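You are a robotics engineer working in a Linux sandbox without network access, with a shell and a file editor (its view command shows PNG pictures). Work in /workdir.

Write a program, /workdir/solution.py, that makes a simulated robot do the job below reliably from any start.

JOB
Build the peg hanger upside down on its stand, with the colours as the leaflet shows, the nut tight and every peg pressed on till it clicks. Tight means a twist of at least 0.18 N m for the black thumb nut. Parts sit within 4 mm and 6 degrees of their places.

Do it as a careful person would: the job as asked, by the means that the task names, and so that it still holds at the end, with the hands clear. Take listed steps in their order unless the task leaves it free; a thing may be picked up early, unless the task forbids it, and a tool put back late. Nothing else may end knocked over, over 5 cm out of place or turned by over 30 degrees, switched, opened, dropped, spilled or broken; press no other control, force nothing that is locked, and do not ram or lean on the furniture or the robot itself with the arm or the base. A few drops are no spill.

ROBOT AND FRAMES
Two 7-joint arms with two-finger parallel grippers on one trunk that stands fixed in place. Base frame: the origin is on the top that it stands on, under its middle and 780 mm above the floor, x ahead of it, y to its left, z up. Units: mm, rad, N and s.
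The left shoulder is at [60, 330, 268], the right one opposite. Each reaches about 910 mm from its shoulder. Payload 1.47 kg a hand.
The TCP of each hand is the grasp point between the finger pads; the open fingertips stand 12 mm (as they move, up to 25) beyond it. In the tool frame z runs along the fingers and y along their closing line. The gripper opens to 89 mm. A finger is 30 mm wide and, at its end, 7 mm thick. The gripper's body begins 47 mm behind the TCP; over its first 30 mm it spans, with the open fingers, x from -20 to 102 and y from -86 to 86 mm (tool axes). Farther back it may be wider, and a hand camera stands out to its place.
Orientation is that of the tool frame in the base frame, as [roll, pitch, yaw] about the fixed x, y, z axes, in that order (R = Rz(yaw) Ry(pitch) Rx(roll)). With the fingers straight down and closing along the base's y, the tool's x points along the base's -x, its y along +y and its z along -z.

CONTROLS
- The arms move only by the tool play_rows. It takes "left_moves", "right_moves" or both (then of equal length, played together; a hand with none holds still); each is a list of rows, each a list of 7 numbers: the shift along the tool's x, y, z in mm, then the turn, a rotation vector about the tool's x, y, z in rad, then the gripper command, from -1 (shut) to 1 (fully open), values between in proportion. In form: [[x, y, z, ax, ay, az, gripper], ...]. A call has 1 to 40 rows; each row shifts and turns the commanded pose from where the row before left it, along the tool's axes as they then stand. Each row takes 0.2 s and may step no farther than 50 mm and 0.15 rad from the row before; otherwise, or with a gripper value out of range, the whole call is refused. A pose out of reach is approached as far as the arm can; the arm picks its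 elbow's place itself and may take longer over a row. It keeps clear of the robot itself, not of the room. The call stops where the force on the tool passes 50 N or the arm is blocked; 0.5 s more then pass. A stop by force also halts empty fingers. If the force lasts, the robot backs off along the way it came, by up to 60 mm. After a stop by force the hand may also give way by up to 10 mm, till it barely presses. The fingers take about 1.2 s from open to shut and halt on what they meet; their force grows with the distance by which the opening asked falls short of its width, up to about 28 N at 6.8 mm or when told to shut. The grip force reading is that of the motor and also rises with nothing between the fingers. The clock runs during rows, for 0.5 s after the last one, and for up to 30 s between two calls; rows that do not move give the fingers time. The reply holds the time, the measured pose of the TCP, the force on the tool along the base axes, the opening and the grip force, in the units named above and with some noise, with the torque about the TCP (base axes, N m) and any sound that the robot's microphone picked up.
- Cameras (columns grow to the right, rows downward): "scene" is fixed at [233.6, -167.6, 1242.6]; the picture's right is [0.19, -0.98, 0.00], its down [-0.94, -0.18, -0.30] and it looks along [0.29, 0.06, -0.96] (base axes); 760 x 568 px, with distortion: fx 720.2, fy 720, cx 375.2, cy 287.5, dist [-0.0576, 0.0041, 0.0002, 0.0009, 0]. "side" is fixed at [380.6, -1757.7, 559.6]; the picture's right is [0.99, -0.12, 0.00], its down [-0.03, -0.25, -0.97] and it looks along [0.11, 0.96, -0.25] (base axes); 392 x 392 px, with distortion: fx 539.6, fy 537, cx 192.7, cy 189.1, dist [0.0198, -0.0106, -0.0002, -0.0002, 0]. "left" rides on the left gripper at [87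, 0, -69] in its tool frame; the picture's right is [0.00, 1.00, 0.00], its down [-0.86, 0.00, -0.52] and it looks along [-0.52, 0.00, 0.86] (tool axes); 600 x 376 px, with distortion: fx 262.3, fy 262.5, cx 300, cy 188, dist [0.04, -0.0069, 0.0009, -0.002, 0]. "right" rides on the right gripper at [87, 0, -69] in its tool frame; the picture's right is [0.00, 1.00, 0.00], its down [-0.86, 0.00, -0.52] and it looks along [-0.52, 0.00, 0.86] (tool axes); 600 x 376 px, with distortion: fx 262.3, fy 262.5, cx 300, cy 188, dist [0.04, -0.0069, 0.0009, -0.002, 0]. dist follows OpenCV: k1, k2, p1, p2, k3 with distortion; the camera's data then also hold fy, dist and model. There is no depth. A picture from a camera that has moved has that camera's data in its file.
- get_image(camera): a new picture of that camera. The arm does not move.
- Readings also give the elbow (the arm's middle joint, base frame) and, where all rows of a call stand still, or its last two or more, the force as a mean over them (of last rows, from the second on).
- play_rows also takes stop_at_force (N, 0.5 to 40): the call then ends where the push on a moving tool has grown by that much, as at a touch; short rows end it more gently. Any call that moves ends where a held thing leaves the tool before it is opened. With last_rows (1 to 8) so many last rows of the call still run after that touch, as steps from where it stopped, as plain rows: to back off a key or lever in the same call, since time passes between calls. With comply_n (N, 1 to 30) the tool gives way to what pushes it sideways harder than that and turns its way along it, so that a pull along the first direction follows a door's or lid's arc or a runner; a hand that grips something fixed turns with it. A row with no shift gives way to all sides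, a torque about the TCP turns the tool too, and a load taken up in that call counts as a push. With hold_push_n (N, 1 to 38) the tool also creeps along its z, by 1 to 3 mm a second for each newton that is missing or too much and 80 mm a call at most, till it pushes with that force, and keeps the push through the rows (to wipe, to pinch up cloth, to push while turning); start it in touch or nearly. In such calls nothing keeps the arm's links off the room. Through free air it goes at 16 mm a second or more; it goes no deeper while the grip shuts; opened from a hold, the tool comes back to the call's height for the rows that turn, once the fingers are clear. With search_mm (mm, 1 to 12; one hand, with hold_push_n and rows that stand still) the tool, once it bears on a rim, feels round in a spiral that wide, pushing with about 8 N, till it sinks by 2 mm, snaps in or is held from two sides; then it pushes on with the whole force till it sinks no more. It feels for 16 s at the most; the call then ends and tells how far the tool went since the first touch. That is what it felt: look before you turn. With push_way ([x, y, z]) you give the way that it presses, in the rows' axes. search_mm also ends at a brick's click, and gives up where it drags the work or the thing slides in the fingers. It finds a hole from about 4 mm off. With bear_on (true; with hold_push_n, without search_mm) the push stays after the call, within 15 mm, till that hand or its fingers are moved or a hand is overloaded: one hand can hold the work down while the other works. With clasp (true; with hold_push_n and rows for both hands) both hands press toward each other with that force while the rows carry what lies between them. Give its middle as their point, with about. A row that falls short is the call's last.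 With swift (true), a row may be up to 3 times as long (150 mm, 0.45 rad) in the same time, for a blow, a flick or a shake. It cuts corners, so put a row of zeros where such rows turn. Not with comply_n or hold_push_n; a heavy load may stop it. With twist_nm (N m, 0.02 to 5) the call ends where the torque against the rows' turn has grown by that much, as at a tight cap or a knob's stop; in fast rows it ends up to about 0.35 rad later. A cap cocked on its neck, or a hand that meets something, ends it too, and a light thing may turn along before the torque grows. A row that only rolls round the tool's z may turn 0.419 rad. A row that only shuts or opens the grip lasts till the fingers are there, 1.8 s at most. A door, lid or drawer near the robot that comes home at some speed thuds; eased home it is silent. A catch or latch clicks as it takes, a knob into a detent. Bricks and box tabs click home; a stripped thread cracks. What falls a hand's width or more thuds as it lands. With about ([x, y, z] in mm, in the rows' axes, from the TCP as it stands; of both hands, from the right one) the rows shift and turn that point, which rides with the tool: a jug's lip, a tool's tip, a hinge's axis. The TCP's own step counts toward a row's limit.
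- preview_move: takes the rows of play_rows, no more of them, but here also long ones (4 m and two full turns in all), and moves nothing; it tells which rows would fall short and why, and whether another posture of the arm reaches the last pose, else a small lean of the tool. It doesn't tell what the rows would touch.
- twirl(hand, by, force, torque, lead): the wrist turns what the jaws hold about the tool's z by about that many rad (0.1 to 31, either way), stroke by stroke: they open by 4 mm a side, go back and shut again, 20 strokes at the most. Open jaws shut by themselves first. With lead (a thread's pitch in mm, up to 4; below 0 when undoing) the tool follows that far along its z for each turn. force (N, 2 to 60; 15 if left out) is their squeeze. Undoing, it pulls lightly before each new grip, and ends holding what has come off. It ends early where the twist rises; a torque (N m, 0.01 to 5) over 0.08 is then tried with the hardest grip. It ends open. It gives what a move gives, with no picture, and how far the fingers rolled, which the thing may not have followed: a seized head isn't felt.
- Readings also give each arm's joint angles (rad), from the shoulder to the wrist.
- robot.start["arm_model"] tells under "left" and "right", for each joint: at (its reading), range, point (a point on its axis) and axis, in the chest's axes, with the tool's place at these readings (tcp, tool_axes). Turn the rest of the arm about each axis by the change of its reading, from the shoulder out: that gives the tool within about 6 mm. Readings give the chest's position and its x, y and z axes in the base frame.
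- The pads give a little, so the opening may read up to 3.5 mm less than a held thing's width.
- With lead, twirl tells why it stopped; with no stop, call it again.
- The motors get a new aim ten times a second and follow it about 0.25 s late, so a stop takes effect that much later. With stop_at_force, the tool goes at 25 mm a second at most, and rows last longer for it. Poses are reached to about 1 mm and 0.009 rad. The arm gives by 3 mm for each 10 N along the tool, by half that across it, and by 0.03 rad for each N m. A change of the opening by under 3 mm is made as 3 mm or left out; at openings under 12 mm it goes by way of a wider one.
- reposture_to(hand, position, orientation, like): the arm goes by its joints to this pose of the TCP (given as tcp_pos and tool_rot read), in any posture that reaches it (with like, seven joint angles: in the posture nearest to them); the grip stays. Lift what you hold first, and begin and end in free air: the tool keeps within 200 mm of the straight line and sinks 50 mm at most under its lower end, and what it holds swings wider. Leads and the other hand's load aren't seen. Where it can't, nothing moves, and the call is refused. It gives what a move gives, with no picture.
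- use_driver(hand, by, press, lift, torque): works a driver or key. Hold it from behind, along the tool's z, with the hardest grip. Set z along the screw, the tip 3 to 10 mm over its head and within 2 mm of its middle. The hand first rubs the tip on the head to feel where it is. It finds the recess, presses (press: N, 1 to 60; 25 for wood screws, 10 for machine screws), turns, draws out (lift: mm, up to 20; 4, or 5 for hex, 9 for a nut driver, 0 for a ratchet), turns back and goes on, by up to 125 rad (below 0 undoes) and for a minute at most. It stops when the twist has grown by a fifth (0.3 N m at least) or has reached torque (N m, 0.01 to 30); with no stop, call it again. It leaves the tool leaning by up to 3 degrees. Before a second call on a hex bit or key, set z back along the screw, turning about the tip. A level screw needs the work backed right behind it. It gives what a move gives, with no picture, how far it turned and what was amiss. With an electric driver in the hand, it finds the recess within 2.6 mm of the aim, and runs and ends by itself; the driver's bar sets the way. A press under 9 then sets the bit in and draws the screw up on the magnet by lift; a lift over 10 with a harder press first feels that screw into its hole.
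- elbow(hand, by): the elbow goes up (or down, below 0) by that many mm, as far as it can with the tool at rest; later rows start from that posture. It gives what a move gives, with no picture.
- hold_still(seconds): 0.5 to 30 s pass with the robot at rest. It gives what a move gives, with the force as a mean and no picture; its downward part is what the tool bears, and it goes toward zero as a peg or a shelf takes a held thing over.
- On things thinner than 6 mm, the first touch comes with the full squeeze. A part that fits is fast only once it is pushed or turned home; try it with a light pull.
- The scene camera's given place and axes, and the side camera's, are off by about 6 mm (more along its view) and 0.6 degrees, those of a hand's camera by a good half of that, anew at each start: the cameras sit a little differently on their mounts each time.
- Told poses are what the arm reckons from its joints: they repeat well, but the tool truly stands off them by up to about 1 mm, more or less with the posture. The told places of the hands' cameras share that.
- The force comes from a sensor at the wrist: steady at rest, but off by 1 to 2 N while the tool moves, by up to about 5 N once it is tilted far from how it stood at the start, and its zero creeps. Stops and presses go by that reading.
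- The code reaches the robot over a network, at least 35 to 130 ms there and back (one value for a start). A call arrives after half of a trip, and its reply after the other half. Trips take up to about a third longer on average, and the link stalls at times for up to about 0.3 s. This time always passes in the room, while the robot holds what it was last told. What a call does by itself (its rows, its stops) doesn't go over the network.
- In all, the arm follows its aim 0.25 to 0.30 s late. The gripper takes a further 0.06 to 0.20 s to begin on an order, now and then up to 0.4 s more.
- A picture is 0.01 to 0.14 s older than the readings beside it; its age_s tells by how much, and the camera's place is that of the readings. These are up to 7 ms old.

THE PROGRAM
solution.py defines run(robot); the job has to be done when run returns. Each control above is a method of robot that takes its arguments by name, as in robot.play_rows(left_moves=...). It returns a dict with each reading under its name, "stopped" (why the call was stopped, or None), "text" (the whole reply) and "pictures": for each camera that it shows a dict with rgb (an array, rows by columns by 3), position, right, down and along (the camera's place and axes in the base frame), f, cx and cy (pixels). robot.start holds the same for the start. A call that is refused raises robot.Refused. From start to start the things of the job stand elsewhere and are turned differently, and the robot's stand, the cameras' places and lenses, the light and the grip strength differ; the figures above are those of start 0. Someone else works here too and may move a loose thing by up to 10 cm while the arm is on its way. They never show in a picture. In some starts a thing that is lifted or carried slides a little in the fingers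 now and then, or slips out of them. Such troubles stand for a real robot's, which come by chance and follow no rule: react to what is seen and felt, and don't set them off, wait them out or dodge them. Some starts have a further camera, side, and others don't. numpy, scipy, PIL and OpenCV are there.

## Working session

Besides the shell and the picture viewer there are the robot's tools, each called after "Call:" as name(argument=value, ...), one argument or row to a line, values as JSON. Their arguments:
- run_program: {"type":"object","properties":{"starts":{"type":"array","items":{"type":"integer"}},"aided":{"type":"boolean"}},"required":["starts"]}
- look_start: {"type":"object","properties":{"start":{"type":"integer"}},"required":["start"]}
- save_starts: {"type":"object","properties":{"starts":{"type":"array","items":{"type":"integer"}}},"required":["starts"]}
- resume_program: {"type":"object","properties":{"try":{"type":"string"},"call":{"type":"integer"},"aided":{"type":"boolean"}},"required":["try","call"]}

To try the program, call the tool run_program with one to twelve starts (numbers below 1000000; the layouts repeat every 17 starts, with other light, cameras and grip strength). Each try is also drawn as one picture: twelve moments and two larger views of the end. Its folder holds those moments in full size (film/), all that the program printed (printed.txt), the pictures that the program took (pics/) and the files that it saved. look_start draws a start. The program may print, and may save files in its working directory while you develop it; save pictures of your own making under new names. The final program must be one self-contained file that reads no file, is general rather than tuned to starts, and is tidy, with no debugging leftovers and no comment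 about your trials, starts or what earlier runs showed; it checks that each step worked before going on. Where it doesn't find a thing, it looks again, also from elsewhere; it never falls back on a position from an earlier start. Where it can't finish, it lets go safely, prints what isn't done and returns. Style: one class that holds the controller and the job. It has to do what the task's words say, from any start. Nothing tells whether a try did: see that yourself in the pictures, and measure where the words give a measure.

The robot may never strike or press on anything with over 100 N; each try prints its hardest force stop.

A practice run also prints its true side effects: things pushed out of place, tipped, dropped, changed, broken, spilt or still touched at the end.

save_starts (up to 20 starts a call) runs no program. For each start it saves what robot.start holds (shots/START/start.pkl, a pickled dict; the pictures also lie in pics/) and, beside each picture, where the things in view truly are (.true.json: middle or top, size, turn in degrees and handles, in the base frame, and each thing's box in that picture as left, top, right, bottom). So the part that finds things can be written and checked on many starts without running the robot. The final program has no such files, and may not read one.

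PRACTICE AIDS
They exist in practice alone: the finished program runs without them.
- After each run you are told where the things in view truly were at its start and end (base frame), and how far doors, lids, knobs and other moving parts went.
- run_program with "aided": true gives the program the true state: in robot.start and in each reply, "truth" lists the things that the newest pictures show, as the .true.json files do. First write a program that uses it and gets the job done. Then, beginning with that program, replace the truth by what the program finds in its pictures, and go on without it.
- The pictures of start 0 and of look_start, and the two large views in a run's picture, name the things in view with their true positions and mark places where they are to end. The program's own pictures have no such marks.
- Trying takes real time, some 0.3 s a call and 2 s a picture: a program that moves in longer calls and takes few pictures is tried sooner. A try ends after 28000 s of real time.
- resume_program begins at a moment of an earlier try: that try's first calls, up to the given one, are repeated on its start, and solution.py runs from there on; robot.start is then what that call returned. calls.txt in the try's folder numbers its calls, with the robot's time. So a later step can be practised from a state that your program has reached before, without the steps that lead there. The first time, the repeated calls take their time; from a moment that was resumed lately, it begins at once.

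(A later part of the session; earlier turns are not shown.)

```bash
cd /workdir/dev; ls; cat build.sh; wc -l a_head.py b_see.py c_move.py d_job.py; cat a_head.py
```

```text
a_head.py
a_head_v3.py
a_head_v4.py
a_head_v5.py
a_head_v6.py
a_head_v7.py
b_see.py
b_see_v3.py
b_see_v4.py
b_see_v5.py
b_see_v6.py
b_see_v7.py
ba.py
base.py
build.sh
c_move.py
c_move_v3.py
c_move_v4.py
c_move_v5.py
c_move_v6.py
c_move_v7.py
cal_all.py
cams4.pkl
ch1.py
ch2.py
ch3.py
ch4.py
ch5.py
ch6.py
clr.py
colours.pkl
core.py
crops.py
d_job.py
d_job_v3.py
d_job_v4.py
d_job_v5.py
d_job_v6.py
d_job_v7.py
data.py
det.py
draw.py
e1.py
e10.py
e11.py
e12.py
e13.py
e14.py
e15.py
e16.py
e17.py
e18.py
e19.py
e2.py
e20.py
e21.py
e22.py
e23.py
e24.py
e25.py
e3.py
e4.py
e5.py
e6.py
e6b.py
e7.py
e8.py
e9.py
ed.py
elb.py
fix.pkl
fixglob.py
h1.py
h2.py
h3.py
h4.py
h5.py
h6.py
inhand.py
inpeg.py
kin.py
leaf.py
lie.pkl
lie.py
lie2.pkl
lie3.pkl
lie4.pkl
lie4.py
mk.py
mounts.pkl
o1.txt
o2.txt
off.py
p.sh
p_feel.py
p_hub.py
p_nut.py
p_play.py
plan_test.py
rl.py
sm.py
t1.py
t10.py
t11.py
t2.py
t3.py
t6.py
t7.py
t8.py
t9.py
tr.sh
util.py
v1.py
y_inject.py
yaws.py
z_debug.py
z_debug_v4.py
#!/bin/bash
cd /workdir/dev; cat a_head.py b_see.py c_move.py d_job.py > ../solution.py
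[ "$1" = final ] || cat z_debug.py >> ../solution.py
[ "$1" = inject ] && { echo "_SEED=${2:-0}"; cat y_inject.py; } >> ../solution.py
python -m py_compile ../solution.py && wc -l ../solution.py
  384 a_head.py
  427 b_see.py
  350 c_move.py
  459 d_job.py
 1620 total
"""Builds the peg hanger upside down on its stand, with one hand and its camera at a time.

Poses are 4 x 4 matrices in the base frame; lengths are in mm, angles in rad, forces in N.
Each part is a few convex shapes whose outlines are fitted to the edges in the pictures,
and a few boxes that keep the hand clear of it.
"""
import heapq
import itertools
from types import SimpleNamespace

import cv2
import numpy as np
from scipy.spatial.transform import Rotation

X, Y, Z = np.eye(3)
DEGREE = np.pi / 180
QUARTER = np.pi / 2
inverse, norm = np.linalg.inv, np.linalg.norm


def frame(position=(0, 0, 0), turn=(0, 0, 0)):
    """A pose from a position and a rotation vector."""
    pose = np.eye(4)
    pose[:3, :3] = cv2.Rodrigues(np.array(turn, float))[0]
    pose[:3, 3] = position
    return pose


def spin(angle):
    return frame(turn=angle * Z)


def shifted(pose, shift):
    return frame(shift) @ pose


def carry(pose, points):
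    return np.asarray(points, float) @ pose[:3, :3].T + pose[:3, 3]


def turn_of(pose):
    return Rotation.from_matrix(pose[:3, :3]).as_rotvec()


def apart(first, second):
    return norm(first[:3, 3] - second[:3, 3])


def unit(vectors):
    return vectors / (norm(vectors, axis=-1, keepdims=True) + 1e-12)


def ramp(value, low, high):
    return np.clip((value - low) / (high - low), 0, 1)


def heading(vector):
    return np.arctan2(vector[1], vector[0])


def wrap(angle, period=2 * np.pi):
    return (angle + period / 2) % period - period / 2


def pointing_down(yaw, lean=(0, 0, 0)):
    """A tool with its x toward yaw, leaning by a rotation vector in its own axes."""
    return spin(yaw) @ frame(turn=np.pi * X) @ frame(turn=lean)


def yaw_and_lean(tool):
    lean = -unit(np.cross(Z, -tool[2, :3])) * np.arccos(np.clip(-tool[2, 2], -1, 1))
    return heading((tool @ frame(turn=-lean))[:, 0]), lean


def lies(pose):
    """Whether a part lies on its side."""
    return abs(pose[2, 2]) < 0.6


def backed(tool, distance, rise=0.0):
    return shifted(tool @ frame(-distance * Z), rise * Z)


def steps_through(poses, step, turn_step=0.14):
    """Closely spaced poses on straight lines from the first pose through the others."""
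    steps = list(poses[:1])
    for start, end in zip(poses, poses[1:]):
        change = inverse(start) @ end
        count = int(max(apart(start, end) / step, norm(turn_of(change)) / turn_step)) + 1
        steps += [start @ frame(k / count * change[:3, 3], k / count * turn_of(change)) for k in range(1, count + 1)]
    return steps


def rows_through(poses, opening, step=45.0, turn_step=0.14):
    steps = steps_through(poses, step, turn_step)
    changes = [inverse(start) @ end for start, end in zip(steps, steps[1:])]
    return np.round([[*change[:3, 3], *turn_of(change), 2 * opening / FULL_OPENING - 1] for change in changes],
                    6).tolist()


def without(things, thing):
    return [other for other in things if other is not thing]


def cheapest(options, *extras):
    """The option with the least cost, and that cost; an extra cost is worked out only where it matters."""
    queue = sorted((option.cost, index, 0) for index, option in enumerate(options))
    while queue and queue[0][0] < np.inf:
        cost, index, stage = heapq.heappop(queue)
        if stage == len(extras):
            return options[index], cost
        heapq.heappush(queue, (cost + extras[stage](options[index]), index, stage + 1))
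    return None, np.inf


def block(xs, ys, zs, yaw=0.0):
    """The corners of a box."""
    return carry(spin(yaw), list(itertools.product(xs, ys, zs)))


def drum(radius, zs, x=0.0, y=0.0):
    """Points on the rims of an upright cylinder."""
    angles = np.linspace(0, 2 * np.pi, 48, endpoint=False)
    return np.array([(x + radius * np.cos(a), y + radius * np.sin(a), z) for z in zs for a in angles])


def drum_blocks(radius, zs):
    return [block((-radius, radius), (-0.42 * radius, 0.42 * radius), zs, k * QUARTER / 2) for k in range(4)]


def solids(blocks):
    """Boxes as their centres, unit axes and half sizes."""
    corners = np.reshape(blocks, (-1, 8, 3))
    edges = corners[:, [4, 2, 1]] - corners[:, :1]
    return corners.mean(1), unit(edges), norm(edges, axis=2) / 2


def gap(first, second):
    """A lower bound of the distance between two sets of boxes, below 0 where they overlap."""
    (centre_a, axes_a, half_a), (centre_b, axes_b, half_b) = solids(first), solids(second)
    near = norm(centre_a[:, None] - centre_b, axis=2) - norm(half_a, axis=1)[:, None] - norm(half_b, axis=1)
    a, b = np.nonzero(near < 50)
    crossed = np.cross(axes_a[a, :, None], axes_b[b, None]).reshape(-1, 9, 3)
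    ways = np.concatenate([axes_a[a], axes_b[b], unit(crossed + 1e-6 * axes_a[a, :1])], axis=1)
    spans = np.concatenate([axes_a[a] * half_a[a, :, None], axes_b[b] * half_b[b, :, None]], axis=1)
    between = abs(ways @ (centre_b[b] - centre_a[a])[..., None])[..., 0]
    return (between - abs(ways @ spans.transpose(0, 2, 1)).sum(2)).max(1).min(initial=50.0)


def hidden(eye, points, blocks, margin=1.5):
    """Which points lie behind one of the boxes, seen from the eye."""
    result, rays = np.zeros(len(points), bool), (points - eye).T
    for centre, axes, half in zip(*solids(blocks)):
        start, way = (axes @ (eye - centre))[:, None], axes @ rays + 1e-9
        first, second = ((side * (half[:, None] + margin) - start) / way for side in (-1, 1))
        enter, leave = np.minimum(first, second).max(0), np.maximum(first, second).min(0)
        result |= (enter < leave) & (enter < 1) & (leave > 0)
    return result


def fingertip(opening):
    """How far the fingers stand beyond the TCP."""
    return np.interp(opening, (0, 14, 26, 40, 60, 66, 89), (24.3, 25.2, 25.0, 24.2, 21.2, 19.5, 12.2))


def finger_blocks(opening, tip=None):
    tip, inner = tip or fingertip(opening), opening / 2
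    knuckle = np.interp(opening, (0, 26, 40, 66, 89), (50, 61, 67, 76, 83))
    back = np.interp(opening, (0, 26, 40, 66, 89), (38, 43, 48, 56, 66))
    root = fingertip(opening)
    return [block(xs, (side * inner, side * outer), zs) for side in (-1, 1) for xs, outer, zs in (
        ((-15, 15), inner + 7, (root - 11, tip)),
        ((-15, 15), inner + 13, (root - 38, tip - 11)),
        ((-15, 15), inner + 18, (-80, tip - 36)),
        ((-9, 9), (inner + 22 + knuckle) / 2, (-80, root - 48)),
        ((-9, 9), knuckle, (-120, 12 - back)))]


def greyness(red, blue, far, near):
    return ramp(np.hypot(red + 0.17, blue - 0.33), far, near)


def or_glaring(plain, washed_out, brightness):
    """A colour counts also where the lamp's glare has made it pale."""
    return np.minimum(plain + washed_out * ramp(brightness, -0.1, 0.1), 1)


def share_of_peak(values):
    return values / (values.max(1, keepdims=True) + 0.03)


# How much a pixel belongs to a colour, from its log ratios red/green and blue/green and its
# log brightness, each taken against the board's wood. The last three compare along a line.
COLOURS = {
    'wood': lambda r, b, v: ramp(np.hypot(r, 0.7 * b), 0.16, 0.07),
    'green': lambda r, b, v: ramp(-r - 0.7 * np.maximum(b, 0), 0.1, 0.5),
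    'yellow': lambda r, b, v: or_glaring(ramp(-b, 0.1, 0.5), ramp(np.hypot(r + 0.16, 0.45 * b + 0.04), 0.14, 0.07), v),
    'blue': lambda r, b, v: or_glaring(ramp(b, 0.42, 0.65), ramp(b - r, 0.58, 0.7), v - 0.05),
    'red': lambda r, b, v: or_glaring(ramp(r, 0.4, 0.7), ramp(r, 0.03, 0.13) * ramp(b, 0.13, 0.25), v + 0.38),
    'brown': lambda r, b, v: ramp(4 * r - 0.6 * v, 0.1, 1.0),
    'pale': lambda r, b, v: ramp(v + np.minimum(r, 0), -0.4, 0.3),
    'paper': lambda r, b, v: ramp(np.hypot(r + 0.12, b - 0.23), 0.2, 0.07) * ramp(v, -0.6, -0.2),
    'grey': lambda r, b, v: greyness(r, b, 0.34, 0.06),
    'plain grey': lambda r, b, v: greyness(r, b, 0.18, 0.07) * ramp(v, -0.9, -0.55),
    'black': lambda r, b, v: np.maximum(greyness(r, b, 0.2, 0.04), ramp(v, -0.8, -1.4)),
    'lit grey': lambda r, b, v: share_of_peak(greyness(r, b, 0.34, 0.06) * np.exp(v)),
    'light': lambda r, b, v: ramp(v - v.max(1, keepdims=True), -0.5, 0),
    'dark': lambda r, b, v: ramp(v - v.min(1, keepdims=True), 0.7, 0),
}

# The hand's body, its rear box, the camera with its strut, and the wrist, in the tool frame.
HAND = [block((-23, 31), (-51, 51), (-150, -45)), block((-58, 0), (-21, 21), (-150, -80)),
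        block((72, 110), (-14, 14), (-150, -62)), block((0, 80), (-14, 14), (-150, -88)),
        block((-45, 45), (-45, 45), (-300, -120))]
# The arm's span to its wrist; the wrist lies this far behind the TCP and this far aside.
ARM_SPAN, WRIST_BEHIND, WRIST_ASIDE = 632, 247, 76
# The arm's two links, and the forearm's housing, whose axis rises over the line from the wrist to the elbow.
UPPER_ARM, LOWER_ARM, FOREARM_KINK = 298, 351, 12.7 * DEGREE
FOREARM = drum_blocks(80, (-20, 190))
# Where the hands wait, counted from their shoulders.
REST = {'left': (480, 70, 140), 'right': (440, -200, 140)}
CROSSING_HEIGHTS = (150, 185, 220, 255, 290, 340)
FULL_OPENING, HOVER, LOOKOUT, SEATED, PRESS_LIMIT = 89, 65, 60, 2.6, 39
# The twist, in N m, that the nut is run down with, and the twist that it then has to bear.
NUT_TORQUE, PROOF_TORQUE = 0.25, 0.22
# Where a part is tried on its seat, one try after the other.
NUDGES = [(0, 0), (0, 0.8), (0, -0.8), (1.2, 0), (-1.2, 0), (0, 1.7), (0, -1.7), (2.4, 0), (-2.4, 0)]
PITCHES = np.radians([0, 10, -10, 20, -20, 28, -30, 34, 40, 46, 55])
STEEP = np.cos(57 * DEGREE)
# How much wider than the part the fingers open, how much higher and farther aside they stay, and what that costs.
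FINGER_SETTINGS = ((14, 0, 0, 0), (7, 0, 0, 8), (7, 3, 0, 16), (7, 5, 0, 24), (7, 2, 7, 28), (7, 2, -7, 28))

# The stand's frame lies in the middle of the hub's plate, with its x along the board.
STAND_HEIGHT, BOARD_THICKNESS = 80, 9
BOARD_X, BOARD_Y = (-370, 370), (-180, 140)
STAND = [block((-40, 40), (-40, 40), (-STAND_HEIGHT, -8))] + [
    block((108, 128), (-14, 14), (-STAND_HEIGHT, 0), (k + 0.5) * QUARTER) for k in range(4)]
STAND_OUTLINES = [(shape, 'brown') for shape in STAND] + [
    (drum(2.4, (-5, -2), 35.8 * np.cos(a), 35.8 * np.sin(a)), 'pale')
    for a in np.radians([22.5, -22.5, 90, -90, 157.5, -157.5])]
# Points on the board, and in a band round it.
BOARD_FIELD = np.array([(x, y, -STAND_HEIGHT) for x in range(*BOARD_X, 10) for y in range(*BOARD_Y, 10)]) + (5, 5, 0)
BOARD_BORDER = np.array([
    (x, y, -STAND_HEIGHT) for x in range(BOARD_X[0] - 35, BOARD_X[1] + 36, 10)
    for y in range(BOARD_Y[0] - 35, BOARD_Y[1] + 36, 10)
    if not (BOARD_X[0] < x < BOARD_X[1] and BOARD_Y[0] < y < BOARD_Y[1])])
GROUND = [block(BOARD_X, BOARD_Y, (-30, 0)), block((-900, 900), (-900, 900), (-60, -BOARD_THICKNESS))]

# Camera places: x, y, height, and the tool's yaw and pitch in degrees. Those round the stand have their x
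# pointing away from the shoulder.
BOARD_VIEWS = [(-200, -40, 320, 0, 10), (200, -20, 300, 0, 25), (-330, -60, 320, -150, 0)]
STAND_VIEWS = [(-40, -60, 320, 0, 10), (-110, 20, 310, 90, 15), (60, -90, 310, -90, 15), (-70, -20, 205, -140, 0),
               (0, -70, 205, -90, 0), (10, -50, 205, 0, 0), (-30, 0, 240, 0, 30), (-10, 70, 205, 90, 0)]
HANGER_VIEWS = [(0, -110, 280, -90, 0), (0, 110, 280, 90, 0), (110, 0, 280, 0, 0), (-90, 40, 280, 140, 0)]
# The spots that a lost part is looked for from, and the yaws and pitches that the tool may take there.
SEARCH_SPOTS = [(x, y, 0) for x in (-360, -180, 0, 180, 360) for y in (-150, 50)]
SEARCH_HEIGHT, SEARCH_ATTITUDES = 270, [(0, 25), (0, 35), (90, 20), (-90, 20), (0, 10)]

# The hub's frame has its x toward a pin. Heights are those of a part's underside over the plate.
PIN_RADIUS, ARM_HOLE, ARM_STUDS = 21, -59, (-5, 53)
# How far the hub can turn either way in the stand, and how far an arm may point off its aim.
HUB_PLAY, SKEW_LIMIT = 2 * DEGREE, 0.9 * DEGREE
DISC_HEIGHT, NUT_HEIGHT, THREAD_START, STEM_HEIGHT, STUD_HEIGHT, THREAD_PITCH = 12, 20, 28, 35, 8, 1.25
ARM_SEATS = [spin(k * QUARTER) @ frame((PIN_RADIUS - ARM_HOLE) * X) for k in range(4)]
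HUB = drum_blocks(32, (-8, 5)) + [block((-4, 4), (-4, 4), (0, STEM_HEIGHT + STUD_HEIGHT))]
HUB_RIM = [(drum(32, (-8, 0)), 'green')]
HUB_OUTLINES = HUB_RIM + [(block((18.5, 29.8), (8 * side, 10 * side), (4.2, 4.21), k * QUARTER), 'light')
                          for k in range(4) for side in (-1, 1)]

# The leaflet's frame lies in the middle of its foot, with its y up the sheet.
LEAFLET_WIDTH, LEAFLET_LENGTH, LEAFLET_SLOPE = 420, 297, 58.4 * DEGREE
SHEET = block((-LEAFLET_WIDTH / 2, LEAFLET_WIDTH / 2), (0, LEAFLET_LENGTH), (-3, 0))
LEAFLET_PROP = carry(frame(turn=-LEAFLET_SLOPE * X), block((-210, 210), (165, 260), (0, 260)))
# How far up the sheet the finished hanger is drawn, and the hues of its red, yellow and blue pegs.
DRAWING_Y, INK_HUES = 56, np.radians([0, -62, 118])

ARM_BODY = block((-67.5, 67.5), (-7, 7), (0, 12))
# An arm that is set down on a long edge with this much heel falls onto its underside.
HEEL = 40 * DEGREE

PEG_COLOURS = ('red', 'yellow', 'blue')
PEG_SHAPE = np.vstack([drum(5.3, (0,))] + [block((-half, half), (-6, 6), (z,))
                                           for half, z in ((7.5, 12), (6.5, 50), (3, 60))])
PEG_PIN = block((-3, 3), (-3, 3), (0, 8))
# A lying peg looks much the same on its other side, and end for end.
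END_FOR_END = frame(60 * Z, np.pi * X)
PEG_TWINS = [end @ spin(roll) for end in (np.eye(4), END_FOR_END) for roll in (0, QUARTER)]
DIAMETERS = [spin(k * 15 * DEGREE)[:3, 0] for k in range(12)]
UPRIGHT = [np.eye(4)]


def tipped(angle, directions):
    return [spin(2 * np.pi * k / directions) @ frame(turn=angle * DEGREE * Y) for k in range(directions)]


# A part's frame lies in the middle of its underside. Entry is how high over its seat it may first touch.
# A look is the heights where its colour is looked for, a footprint of half length, half width and corner
# radius, and the attitudes that it may have there. A handle is a point, the closing line, the width
# there, how far the pads may reach beyond the point, and a cost.
PARTS = {
    'arm': SimpleNamespace(
        height=12, entry=9, colour='plain grey', turning=(0.1, 0.2, 0.1),
        looks=[((10,), (67.5, 7, 0), UPRIGHT),
               ((10,), (67.5, 7, 0), [frame(turn=roll * DEGREE * X) for roll in (30, -30, 90, -90)])],
        handles=[((x, 0, 6), Y, 14, 9, abs(x + 15) / 2) for x in (-50, -38, -26, -15, -4, 8, 20, 35, 50)]
        + [((ARM_STUDS[0], 0, 17), line, 4.5, 3.5, 90) for line in DIAMETERS],
        blocks=[ARM_BODY] + [block((x - 2.3, x + 2.3), (-2.3, 2.3), (12, 20)) for x in ARM_STUDS],
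        rough=[(ARM_BODY, 'grey')],
        fine=[(block((-67.05, 67.05), (-6.55, 6.55), (12, 12.01)), 'lit grey'), (drum(3, (12,), ARM_HOLE), 'dark')]
        + [(drum(2.2, (12, 18), x), 'dark') for x in ARM_STUDS]),
    'disc': SimpleNamespace(
        height=8, entry=STEM_HEIGHT + STUD_HEIGHT - DISC_HEIGHT, colour='green', turning=(0.2, 0.2, 0),
        looks=[((6,), (28, 28, 28), UPRIGHT), ((12,), (26, 26, 26), tipped(25, 4))],
        handles=[(4 * Z, line, 55, 9, 0) for line in DIAMETERS], blocks=drum_blocks(28, (0, 8)),
        rough=[(drum(27.8, (0, 8)), 'green')], fine=[(drum(27.8, (0, 8)), 'green'), (drum(5.2, (8,)), None)]),
    'nut': SimpleNamespace(
        height=13, entry=STEM_HEIGHT + STUD_HEIGHT - THREAD_START, colour='black', turning=(0.2, 0.2, 0),
        looks=[((8,), (14, 14, 14), UPRIGHT), ((14,), (12, 12, 12), tipped(40, 6) + tipped(90, 6))],
        handles=[(6.5 * Z, line, 28, 14, 0) for line in DIAMETERS], blocks=drum_blocks(14, (0, 13)),
        rough=[(drum(14, (0, 13)), 'black')], fine=[(drum(14, (0, 13)), 'black'), (drum(4.2, (13,)), 'dark')]),
    **{colour: SimpleNamespace(
        height=60, entry=STUD_HEIGHT, colour=colour, turning=(0.2, 0.2, 0.3),
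        looks=[((12, 30, 48), (7, 7, 7), UPRIGHT), ((8,), (30, 7, 4), tipped(90, 1))],
        handles=[(46 * Z, Y, 12, 46, 0), (42 * Z, X, 14, 42, 60), (30 * Z, Z, 60, 9, 90)],
        blocks=[block((-7.5, 7.5), (-6.5, 6.5), (0, 60))],
        rough=[(PEG_SHAPE, colour)], fine=[(PEG_SHAPE, colour)]) for colour in PEG_COLOURS},
}
ARM_ON_ITS_SIDE = SimpleNamespace(**{
    **vars(PARTS['arm']), 'handles': [((x, 0, 6), Z, 12, -2.5, abs(x) / 2) for x in (-52, -38, -26, 17, 24, 31)],
    'fine': [(ARM_BODY, 'grey')] + [(drum(2.2, (13, 19.5), x), 'grey') for x in ARM_STUDS]})


def model_of(name, pose):
    return ARM_ON_ITS_SIDE if name == 'arm' and lies(pose) else PARTS[name]


class PegHangerBuilder:
    def __init__(self, robot):
        self.robot, self.reading = robot, robot.start
        self.left, self.right = self.new_hand('left', 1), self.new_hand('right', -1)
        self.hand = self.left
        self.aim, self.opening = self.tool, self.width
        self.wood = {}
        self.stand = self.hub = self.leaflet = self.held = None
        self.loose, self.built, self.pins, self.failed_grasps = [], [], [], []
        self.needed = {'arm': len(ARM_SEATS), 'disc': 1, 'nut': 1}
        self.tight = self.straight = self.doubt = False
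        self.heard = ''

    def new_hand(self, name, side):
        """What is known of a hand. Its offset makes the poses that it tells agree with the other hand's."""
        start = self.robot.start
        hand = SimpleNamespace(name=name, side=side, offset=np.eye(4), mount_error=np.eye(4),
                               shoulder=np.add(start['arm_model'][name]['point'][0], start['chest position']))
        hand.camera = inverse(self.pose_of(hand)) @ self.told_pose(start['pictures'][name])
        return hand

    def pose_of(self, hand):
        turn = Rotation.from_euler('xyz', self.reading[f'{hand.name}_tool_rot']).as_rotvec()
        return hand.offset @ frame(self.reading[f'{hand.name}_tcp_pos'], turn)

    def read(self, name):
        return self.reading[f'{self.hand.name}_{name}']

    @property
    def tool(self):
        return self.pose_of(self.hand)

    @property
    def width(self):
        return self.read('grip_width')

    @property
    def force(self):
        return np.array(self.read('ft_force'), float)

    @property
    def clicked(self):
        return 'snap' in self.heard

    @property
    def board(self):
        return self.stand @ frame(-STAND_HEIGHT * Z)
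```

```bash
cd /workdir/dev; cat b_see.py
```

```text
    # Pictures

    @staticmethod
    def told_pose(picture):
        pose = frame(picture['position'])
        left, _, right = np.linalg.svd(np.array([picture[axis] for axis in ('right', 'down', 'along')]).T)
        pose[:3, :3] = left @ right
        return pose

    def take_view(self, overhead=False):
        """A new picture by the working hand or the scene camera, with its colours measured against the wood."""
        camera = 'scene' if overhead else self.hand.name
        picture = self.robot.get_image(camera=camera)['pictures'][camera]
        rgb = np.asarray(picture['rgb'], np.float32)
        red, green, blue = cv2.split(np.log(cv2.GaussianBlur(rgb, (0, 0), 0.7) + 8))
        view = SimpleNamespace(
            pose=self.told_pose(picture), hand=None, fingers=[],
            rgb=rgb, tone=cv2.merge([red - green, blue - green, green]),
            focus=np.array([picture['f'], picture.get('fy', picture['f'])]),
            centre=np.array([picture['cx'], picture['cy']]), lens=picture.get('dist', (0, 0, 0, 0)))
        if not overhead:
            view.hand, view.pose = self.hand, self.hand.offset @ view.pose
            view.tool = view.pose @ inverse(self.hand.camera)
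            view.fingers = list(carry(view.tool, finger_blocks(self.width)))
        if camera not in self.wood and self.stand is not None:
            tones = self.tones_at(view, carry(self.stand, BOARD_FIELD))
            if len(tones) > len(BOARD_FIELD) / 10:
                self.wood[camera] = np.median(tones, axis=0)
        view.tone -= self.wood.get(camera, 0)
        return view

    @staticmethod
    def camera(view, mount_error=None):
        if view.hand is None:
            return view.pose
        return view.pose @ (view.hand.mount_error if mount_error is None else mount_error)

    def project(self, view, points, mount_error=None):
        camera = self.camera(view, mount_error)
        local = (points - camera[:3, 3]) @ camera[:3, :3]
        x, y = np.moveaxis(local[..., :2] / np.maximum(local[..., 2:], 1.0), -1, 0)
        k1, k2, p1, p2 = view.lens[:4]
        square = np.minimum(x * x + y * y, 3.0)
        gain = 1 + k1 * square + k2 * square ** 2 + 2 * p1 * y + 2 * p2 * x
        return np.stack([x * gain + p2 * square, y * gain + p1 * square], -1) * view.focus + view.centre

    @staticmethod
    def sample(image, pixels):
        columns, rows = np.moveaxis(np.clip(pixels, -10, 5000).astype(np.float32), -1, 0)
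        return cv2.remap(image, columns, rows, cv2.INTER_LINEAR, borderMode=cv2.BORDER_REPLICATE)

    def in_sight(self, view, points, blocks=()):
        pixels = self.project(view, points)
        seen = ((pixels > 4) & (pixels < np.array(view.rgb.shape[1::-1]) - 5)).all(1)
        seen[seen] = ~hidden(self.camera(view)[:3, 3], points[seen], view.fingers + list(blocks))
        return seen

    def tones_at(self, view, points):
        return self.sample(view.tone, self.project(view, points[None]))[0, self.in_sight(view, points)]

    def paint(self, views, points, colour, blocks=()):
        """How much each point of a grid shows the colour, and whether any view sees it."""
        total, weights = np.zeros((2,) + points.shape[:2], np.float32)
        for view in views:
            seen = self.in_sight(view, points.reshape(-1, 3), blocks).reshape(points.shape[:2])
            weight = seen * (300 / norm(points - view.pose[:3, 3], axis=2)) ** 3
            total += weight * COLOURS[colour](*cv2.split(self.sample(view.tone, self.project(view, points))))
            weights += weight
        return total / (weights + 1e-9), weights > 0

    def search(self, views, plane, xs, ys, colour, footprint, heights=(0,), yaws=(0,), blocks=(), step=2.0):
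        """Places on a plane where the colour fills the footprint but not its surroundings, best first."""
        x, y = np.meshgrid(np.arange(*xs, step), np.arange(*ys, step))
        layers = [self.paint(views, carry(plane, np.dstack([x, y, np.full_like(x, z)])), colour, blocks)
                  for z in heights]
        seen = np.any([layer[1] for layer in layers], axis=0).astype(np.float32)
        shown = np.min([np.where(layer[1], layer[0], 1) for layer in layers], axis=0) * seen
        length, width, radius = footprint
        span = np.arange(-((length + 6 * step) // step), (length + 6 * step) // step + 1) * step
        offsets = np.dstack(np.meshgrid(span, span))
        scores = []
        for yaw in yaws:
            beyond = abs(offsets @ spin(yaw)[:2, :2]) - (length - radius, width - radius)
            distance = norm(np.maximum(beyond, 0), axis=2) + np.minimum(beyond.max(2), 0) - radius
            (inside, inside_seen), (around, around_seen) = (
                [cv2.filter2D(image, -1, np.float32(mask / mask.sum()), borderType=cv2.BORDER_CONSTANT)
                 for image in (shown, seen)]
                for mask in (distance < -step / 2, (distance > 2 * step) & (distance < 5 * step)))
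            scores.append(inside / np.maximum(inside_seen, 0.7) - around / np.maximum(around_seen, 0.3))
        best, yaw_index = np.max(scores, axis=0), np.argmax(scores, axis=0)
        places = []
        while len(places) < 12 and best.max() > 0.25:
            at = np.unravel_index(best.argmax(), best.shape)
            place = frame((x[at], y[at], 0), yaws[yaw_index[at]] * Z)
            places.append(plane @ place)
            local = abs(carry(inverse(place), np.dstack([x, y, 0 * x])))
            best[(local[..., 0] < length + 8) & (local[..., 1] < width + 5)] = 0
        return places

    def outline(self, view, pose, shape, blocks):
        """The points in sight on a convex shape's outline, with their pixels and outward normals."""
        local = carry(inverse(self.camera(view)) @ pose, shape)
        if local[:, 2].min() < 15:
            return None
        flat = np.float32(local[:, :2] / local[:, 2:] * view.focus)
        ring = cv2.convexHull(flat, returnPoints=False)[:, 0]
        ring = np.append(ring, ring[0])
        along = np.append(0, np.cumsum(norm(np.diff(flat[ring], axis=0), axis=1)))
        stops = np.linspace(0, along[-1], int(np.clip(along[-1] / 3, 10, 160)), endpoint=False)
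        before, points, after = (
            np.stack([np.interp((stops + shift) % along[-1], along, axis) for axis in shape[ring].T], 1)
            for shift in (-1.5, 0, 1.5))
        first, pixels, last = (self.project(view, carry(pose, row)) for row in (before, points, after))
        keep = (unit(pixels - first) * unit(last - pixels)).sum(1) > 0.75
        keep &= self.in_sight(view, carry(pose, points), blocks)
        return (points[keep], pixels[keep], unit(last - first)[keep, ::-1] * (1, -1)) if keep.any() else None

    def edges(self, view, pixels, normals, colour, reach):
        """Where on each normal the edge of that colour lies, and how clear it is."""
        steps = np.arange(-reach - 3, reach + 3.1, 0.5)
        line = pixels[:, None] + normals[:, None] * steps[:, None]
        aside = (normals[:, ::-1] * (1, -1))[:, None]
        rgb, tone = (sum(self.sample(image, line + k * aside) for k in (-1, 0, 1)) / 3
                     for image in (view.rgb, view.tone))
        logs = np.log(rgb + 12)
        score = ramp(norm(logs[:, 4:-8] - logs[:, 8:-4], axis=2), 0.02, 0.8) ** 0.7
        if colour:
            share = COLOURS[colour](*cv2.split(tone))
            inner, outer = (share[:, :-12] + share[:, 3:-9]) / 2, (share[:, 9:-3] + share[:, 12:]) / 2
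            score = 0.7 * (inner - outer) + 0.4 * score * inner * (inner > outer)
        best = (score * (1 - 0.4 * (steps[6:-6] / reach) ** 2)).argmax(1)
        rows = np.arange(len(best))
        light = (rgb[rows[:, None], best[:, None] + np.arange(2, 11)] / 100) ** 2
        slope = np.einsum('nkc,nc->nk', np.diff(light, axis=1), light[:, -1] - light[:, 0])
        slope = np.maximum(slope - 0.4 * slope.max(1, keepdims=True), 0) + 1e-9
        offsets = steps[best + 6] + slope @ np.arange(-1.75, 2, 0.5) / slope.sum(1)
        return pixels + normals * offsets[:, None], ramp(score[rows, best], 0.12, 0.4)

    def align(self, views, outlines, pose, spread, reaches=(8, 5, 3, 2), blocks=(), calibrate=False):
        """Move a body until its outlines lie on the edges in the views.

        spread is how far each of its shifts and turns may be off, reaches how many pixels each round
        looks for edges. With calibrate, the error of the hand camera's mount is fitted as well.
        The result tells which share of the outlines was confirmed, in all and shape by shape.
        """
        edge_blur, mount_spread = 0.4, (6, 6, 6, 0.012, 0.012, 0.012) if calibrate else ()
        spread = np.concatenate([spread, mount_spread, [edge_blur]])
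        state, fit = np.zeros(len(spread)), SimpleNamespace(pose=pose, support=0.0, count=0, shares={})

        def poses(values):
            values = values * spread
            return pose @ frame(values[:3], values[3:6]), frame(values[6:9], values[9:12]) if calibrate else None

        def misses(values):
            body, mount_error = poses(values)
            return edge_blur * values[-1] + np.concatenate([
                ((self.project(view, carry(body, points), mount_error) - found) * normals).sum(1)
                for view, points, found, normals in matches])

        for reach in reaches:
            matches, clarity, owners = [], [], []
            for view, (index, (shape, colour)) in itertools.product(views, enumerate(outlines)):
                line = self.outline(view, fit.pose, shape, blocks)
                if line:
                    points, pixels, normals = line
                    found, clear = self.edges(view, pixels, normals, colour, reach)
                    matches.append((view, points, found, normals))
                    clarity += list(clear)
                    owners += [index] * len(clear)
            if not matches:
                break
            miss, clarity, change = misses(state), np.array(clarity), np.zeros(len(state))
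            slopes = np.stack([misses(state + 1e-3 * step) - miss for step in np.eye(len(state))], 1) * 1e3
            for scale in np.geomspace(reach, max(0.2 * reach, 0.8), 6):
                weighted = slopes.T * 0.3 * clarity / (1 + ((miss + slopes @ change) / scale) ** 2) ** 2
                change = -np.linalg.solve(weighted @ slopes + np.eye(len(state)), weighted @ miss + state)
            state += change
            fit.pose, mount = poses(state)
            if calibrate:
                self.hand.mount_error = mount
            good = (abs(miss + slopes @ change) < 1.3) & (clarity > 0.3)
            fit.support, fit.count = good.mean(), good.sum()
            fit.shares = {index: good[np.equal(owners, index)].mean() for index in set(owners)}
        return fit

    # Finding things

    def fixed_blocks(self, but=None):
        """The stand, the leaflet and what is built so far."""
        blocks = list(carry(self.stand, STAND)) + list(carry(self.hub, HUB))
        if self.leaflet is not None:
            blocks += list(carry(self.leaflet, [SHEET, LEAFLET_PROP]))
        return blocks + self.blocks_of(without(self.built, but))

    @staticmethod
    def blocks_of(parts):
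        return [corners for part in parts for corners in carry(part.pose, PARTS[part.name].blocks)]

    def load_blocks(self):
        return list(carry(self.tool @ self.held.grip, PARTS[self.held.name].blocks)) if self.held else []

    def guess_stands(self, view):
        """Discs of the hub's size that are greener than their surroundings and lie amid a plain board, best first."""
        def board_score(pose):
            field, border = (self.tones_at(view, carry(pose, points)) for points in (BOARD_FIELD, BOARD_BORDER))
            inside, outside = (COLOURS['wood'](*(tones - np.median(field, axis=0)).T) for tones in (field, border))
            return inside.sum() / len(BOARD_FIELD) - outside.sum() / len(BOARD_BORDER)

        contrast = SimpleNamespace(**{**vars(view), 'tone': view.tone - cv2.blur(view.tone, (121, 121))})
        plate_level, guesses = frame((STAND_HEIGHT + BOARD_THICKNESS) * Z), []
        for place in self.search([contrast], plate_level, (100, 900), (-700, 700), 'green', (32, 32, 32), step=3.0):
            for step, count in ((6 * DEGREE, 30), (DEGREE, 4)):
                place = max((place @ spin(k * step) for k in range(-count, count + 1)), key=board_score)
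            guesses.append(place)
        return [place for place in sorted(guesses, key=board_score, reverse=True) if board_score(place) > 0.2]

    def calibrate(self, views):
        """Fit the stand's place and the camera's mount together; True if the stand is confirmed."""
        rim = self.align(views, HUB_RIM, self.stand, (20, 20, 1, 0, 0, 0), (30, 15, 8, 3), calibrate=True)
        fit = self.align(views, STAND_OUTLINES, rim.pose, (20, 20, 2, 0, 0, 0.1), (14, 8, 5, 3, 2), calibrate=True)
        self.stand, self.hub = fit.pose, fit.pose @ frame(0.5 * Z, QUARTER / 2 * Z)
        return fit.support > 0.55 and self.measure_hub(views)

    def measure_hub(self, views, blocks=()):
        """The hub has some play in its stand, so it is measured anew by its rim and ribs."""
        blocks = self.blocks_of(self.built) + list(blocks)
        rim = self.align(views, HUB_RIM, self.hub, (1.5, 1.5, 0, 0, 0, 0), (5, 3), blocks)
        fit = self.align(views, HUB_OUTLINES, rim.pose, (1, 1, 0, 0, 0, 0.03), (3, 2, 2), blocks)
        if fit.support < 0.5 or fit.count < 8:
            return False
        self.hub = fit.pose
        return True

    def find_leaflet(self, views):
        """Its foot is where paper meets the board; the sheet's outline gives the rest."""
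        blocks, half = list(carry(self.stand, STAND)), LEAFLET_WIDTH / 2
        fits = []
        for place in self.search(views, self.board, (-450, 450), (20, 260), 'paper', (half, 30, 0),
                                 yaws=np.radians(np.arange(-20, 21, 2)), blocks=blocks, step=4.0)[:4]:
            guess = place @ frame(-30 * Y, LEAFLET_SLOPE * X)
            fits.append(self.align(views, [(SHEET, 'paper')], guess, (20, 10, 10, 0.05, 0.02, 0.05),
                                   (25, 15, 8, 4, 3), blocks))
        best = max(fits, key=lambda fit: fit.count, default=None)
        if best and best.support > 0.4:
            self.leaflet = best.pose
        return self.leaflet is not None

    def read_leaflet(self, views):
        """The peg colours from the middle outward, by how far out they lie in the drawing of the finished hanger."""
        x, y = np.meshgrid(np.arange(-66, 66, 0.7), np.arange(-43, 43, 0.7))
        points, blocks = carry(self.leaflet, np.dstack([x, y + DRAWING_Y, 0 * x])), list(carry(self.stand, STAND))
        radii = {colour: [] for colour in PEG_COLOURS}
        for view in views:
            seen = self.in_sight(view, points.reshape(-1, 3), blocks).reshape(x.shape)
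            if seen.mean() > 0.7:
                logs = np.log(self.sample(view.rgb, self.project(view, points)) + 8)
                ink = logs - cv2.morphologyEx(logs, cv2.MORPH_CLOSE, np.ones((35, 35)))
                red, blue = ink[..., 0] - ink[..., 1], ink[..., 2] - ink[..., 1]
                for colour, hue in zip(PEG_COLOURS, INK_HUES):
                    match = seen & (abs(wrap(np.arctan2(blue, red) - hue)) < 24 * DEGREE)
                    strength = cv2.erode(np.hypot(red, blue) * match, np.ones((3, 3)))
                    radii[colour] += list(np.hypot(x, y)[strength > max(0.2, 0.6 * strength.max())])
        if min(map(len, radii.values())) < 25:
            return None
        radii = {colour: np.median(values) for colour, values in radii.items()}
        return sorted(radii, key=radii.get) if np.diff(sorted(radii.values())).min() > 3 else None

    def on_board(self, pose):
        x, y, _ = carry(inverse(self.board), pose[:3, 3])
        return BOARD_X[0] < x < BOARD_X[1] and BOARD_Y[0] < y < BOARD_Y[1]

    def rested(self, name, attitude, middle):
        """The part in that attitude with its middle over that point, resting on the board or the table."""
        outline, centre = carry(attitude, PARTS[name].rough[0][0]), carry(attitude, PARTS[name].height / 2 * Z)
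        ground = self.board[2, 3] - (0 if self.on_board(frame(middle)) else BOARD_THICKNESS)
        return shifted(attitude, (*(middle - centre)[:2], ground - outline[:, 2].min()))

    def settle(self, name, rough, views, blocks):
        """The part fitted closely to a rough pose, lying level or else propped on an edge."""
        model = model_of(name, rough)
        corners, turning = model.rough[0][0], np.array(model.turning)

        def fine_fit(pose, spread):
            fit = self.align(views, model.fine, pose, spread, (5, 4, 3, 2, 2), blocks)
            return fit.pose, (fit.support + np.mean(list(fit.shares.values()) or [0])) / 2 * (fit.count > 14)

        up = np.eye(3)[abs(rough[2, :3]).argmax()]
        leaning = rough[:3, :3] @ up * np.sign(rough[2, :3] @ up)
        level = frame(turn=unit(np.cross(leaning, Z)) * np.arccos(min(leaning[2], 1))) @ rough
        level = self.rested(name, level, carry(rough, model.height / 2 * Z))
        pose, score = fine_fit(level, (*(3 - 2.3 * up), *(turning * up)))
        score += 0.06
        rise = (carry(rough, corners) - carry(level, corners))[:, 2]
        if score < 1 and (rise.max() > 4 or np.ptp(rise) > 6):
            pose, score = max((pose, score), fine_fit(rough, (3, 3, 3, *turning)), key=lambda fit: fit[1])
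        return SimpleNamespace(name=name, pose=pose, score=score - 0.2 * (not self.on_board(pose)), views=views)

    def socket_step(self, pose, views, blocks):
        """How sharply the shade changes where the round socket of a lying peg meets its leaves."""
        up, steps = pose[2, :3], []
        points = carry(pose, [[6 * up + aside * np.cross(up, Z) + along * Z for along in range(8, 17, 2)]
                              for aside in range(-4, 5)])
        for view in views:
            if self.in_sight(view, points.reshape(-1, 3), blocks).all():
                bends = np.diff(self.sample(view.rgb, self.project(view, points)), 2, axis=1)
                steps.append(norm(bends[:-2] + bends[1:-1] + bends[2:], axis=2).max(1).mean() / 3)
        return np.mean(steps or [15])

    def examine(self, name, guess, views, blocks):
        """The part near the guess, the right way round; None if it is not there."""
        rough = self.align(views, PARTS[name].rough, guess, (6, 6, 6, *PARTS[name].turning), (10, 7, 5, 3), blocks)
        if rough.support < 0.4:
            return None
        lying_peg = name in PEG_COLOURS and lies(rough.pose)
        twins = PEG_TWINS if lying_peg else UPRIGHT + [spin(np.pi)] * (name == 'arm')
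        parts = [self.settle(name, rough.pose @ twin, views, blocks) for twin in twins]
        for part in parts if lying_peg else ():
            here, there = (self.socket_step(pose, views, blocks) for pose in (part.pose, part.pose @ END_FOR_END))
            part.score -= 0.3 * max(there - here, 0) / (there + here)
        best = max(parts, key=lambda part: part.score)
        return best if best.score > 0.62 else None

    def find(self, name, views, near=None, rise=0):
        """Note the loose parts of that name that lie so high over the board, and forget those that are gone."""
        model, wanted = PARTS[name], self.unbuilt(name)
        others = [part for part in self.loose if part.name != name]
        blocks = self.fixed_blocks() + self.blocks_of(others)
        xs, ys = np.add(BOARD_X, (-110, 110)), np.add(BOARD_Y, (-50, 110))
        if near is not None:
            xs, ys = (value + np.array([-190, 190]) for value in carry(inverse(self.board), near[:3, 3])[:2])

        def showing(pose):
            close = sorted(views, key=lambda view: apart(view.pose, pose))
            return [view for view in close if self.in_sight(view, carry(pose, [10 * Z]), blocks)[0]][:4]

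        found = [part for part in self.loose if part.name == name and (rise or not showing(part.pose))]
        for heights, footprint, attitudes in model.looks:
            if sum(part.score > 0.9 for part in found) >= wanted:
                break
            yaws = np.radians(np.arange(0, 180, 4)) if footprint[0] > footprint[1] else (0,)
            places = self.search(views, shifted(self.board, rise * Z), xs, ys, model.colour, footprint, heights, yaws,
                                 blocks)
            parts = [self.examine(name, shifted(self.rested(name, place @ attitude, place[:3, 3]), rise * Z),
                                  showing(place), blocks) for place in places[:wanted + 4] for attitude in attitudes]
            parts, found = sorted(filter(None, found + parts), key=lambda part: -part.score), []
            for part in parts:
                if gap(self.blocks_of([part]), self.blocks_of(found + self.built)) > -4:
                    found.append(part)
        self.loose = others + found[:wanted]

    @staticmethod
    def misfit(name, first, second):
        """How far a part's corners lie apart in two poses."""
        corners = PARTS[name].blocks[0]
        return norm(carry(first, corners) - carry(second, corners), axis=1).max()

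    def fit_in_hand(self, view, grip, spread, reaches):
        """The held part's fit in the tool frame; it can only shift and turn between the pads."""
        pads = frame(15 * Z)
        in_pads = inverse(pads) @ grip
        outlines = [(carry(in_pads, shape), colour) for shape, colour in model_of(self.held.name, self.held.pose).fine]
        fit = self.align([view], outlines, view.tool @ pads, (spread, 0.5, spread, 0.004, spread / 40, 0.004), reaches)
        fit.pose = inverse(view.tool) @ fit.pose @ in_pads
        return fit

    def measure_grip(self, view):
        """Follow a slide in the fingers. From so close, only the change since the grip can be trusted."""
        part = self.held
        kept = self.fit_in_hand(view, part.seen_grip, 0.4, (3, 2, 2))
        slid = self.fit_in_hand(view, part.seen_grip, 4, (14, 9, 5, 3, 2))
        if slid.support > kept.support + 0.15 and slid.count > kept.count + 12:
            part.grip, part.seen_grip = slid.pose @ inverse(part.seen_grip) @ part.grip, slid.pose

    def fit_built(self, part, guess, views, spread, reaches):
        """The fit of a part of the hanger; None if it is not seen near the guess."""
        blocks = self.blocks_of(without(self.built, part)) + list(carry(self.hub, HUB[-1:])) + self.load_blocks()
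        fit = self.align(views, PARTS[part.name].fine, guess, spread, reaches, blocks)
        return fit if fit.support > 0.5 and fit.count > 14 else None

    def measure_built(self, part, views, spread=(1.5, 1.5, 0.3, 0, 0, 0.02), reaches=(6, 4, 3, 2, 2)):
        """Follow a part of the hanger, which may have shifted a little, with the pegs that it bears."""
        fit = self.fit_built(part, part.pose, views, spread, reaches)
        if fit:
            part.pose = fit.pose
            for peg in self.pegs_on(part):
                peg.pose = self.place_of(peg.seat)
        return bool(fit)

    def on_seat(self, part):
        """The pose of a built part with its hole exactly over its seat, turned as it was last seen."""
        place, hole = self.place_of(part.seat), frame(ARM_HOLE * X * (part.name == 'arm'))
        return place @ hole @ spin(heading(part.pose[:, 0]) - heading(place[:, 0])) @ inverse(hole)

    def measure_hanger(self, views):
        """Once the nut is tight the hanger is one body, which can turn and shift a little in the stand."""
        outlines = [(carry(inverse(self.hub) @ self.on_seat(arm), shape), colour)
                    for arm in self.built_parts('arm') for shape, colour in PARTS['arm'].fine]
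        blocks = self.blocks_of(part for part in self.built if part.name != 'arm')
        centred = shifted(self.hub, (self.stand - self.hub)[:3, 3] * (1, 1, 0))
        turned = self.align(views, outlines, centred, (0, 0, 0, 0, 0, 0.04), (12, 8, 5), blocks)
        fit = self.align(views, outlines, turned.pose, (1, 1, 0, 0, 0, 0.02), (4, 3, 2), blocks)
        if fit.support > 0.4:
            change, self.hub = fit.pose @ inverse(self.hub), fit.pose
            for part in self.built:
                part.pose = change @ part.pose

    def measure_seat(self, seat, view):
        return self.measure_built(seat.on, [view]) if seat.on else self.measure_hub([view], self.load_blocks())

    def sits(self, part, views):
        """Whether a part is seen to lie level with its hole over its seat; a clamped one is sought there first."""
        if self.tight and part.seated:
            part.pose = self.on_seat(part)
            if self.measure_built(part, views, (0.5, 0.5, 0.3, 0, 0, 0.02), (4, 3, 2)):
                return True
        place, hole = self.place_of(part.seat), frame(ARM_HOLE * X * (part.name == 'arm'))
        fit = self.fit_built(part, self.on_seat(part), views, (3, 3, 2, 0.01, 0.03, 0.05), (10, 7, 5, 3, 2, 2))
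        if fit is None:
            return False
        corners = PARTS[part.name].blocks[0]
        height = abs(carry(fit.pose, corners) - carry(place, corners))[:, 2].max()
        if height > 3.5 or norm((fit.pose @ hole - place @ hole)[:2, 3]) > 4:
            part.pose = fit.pose
            return False
        part.pose = frame((*fit.pose[:2, 3], place[2, 3]), heading(fit.pose[:, 0]) * Z)
        self.measure_built(part, views, reaches=(3, 2))
        return True
```

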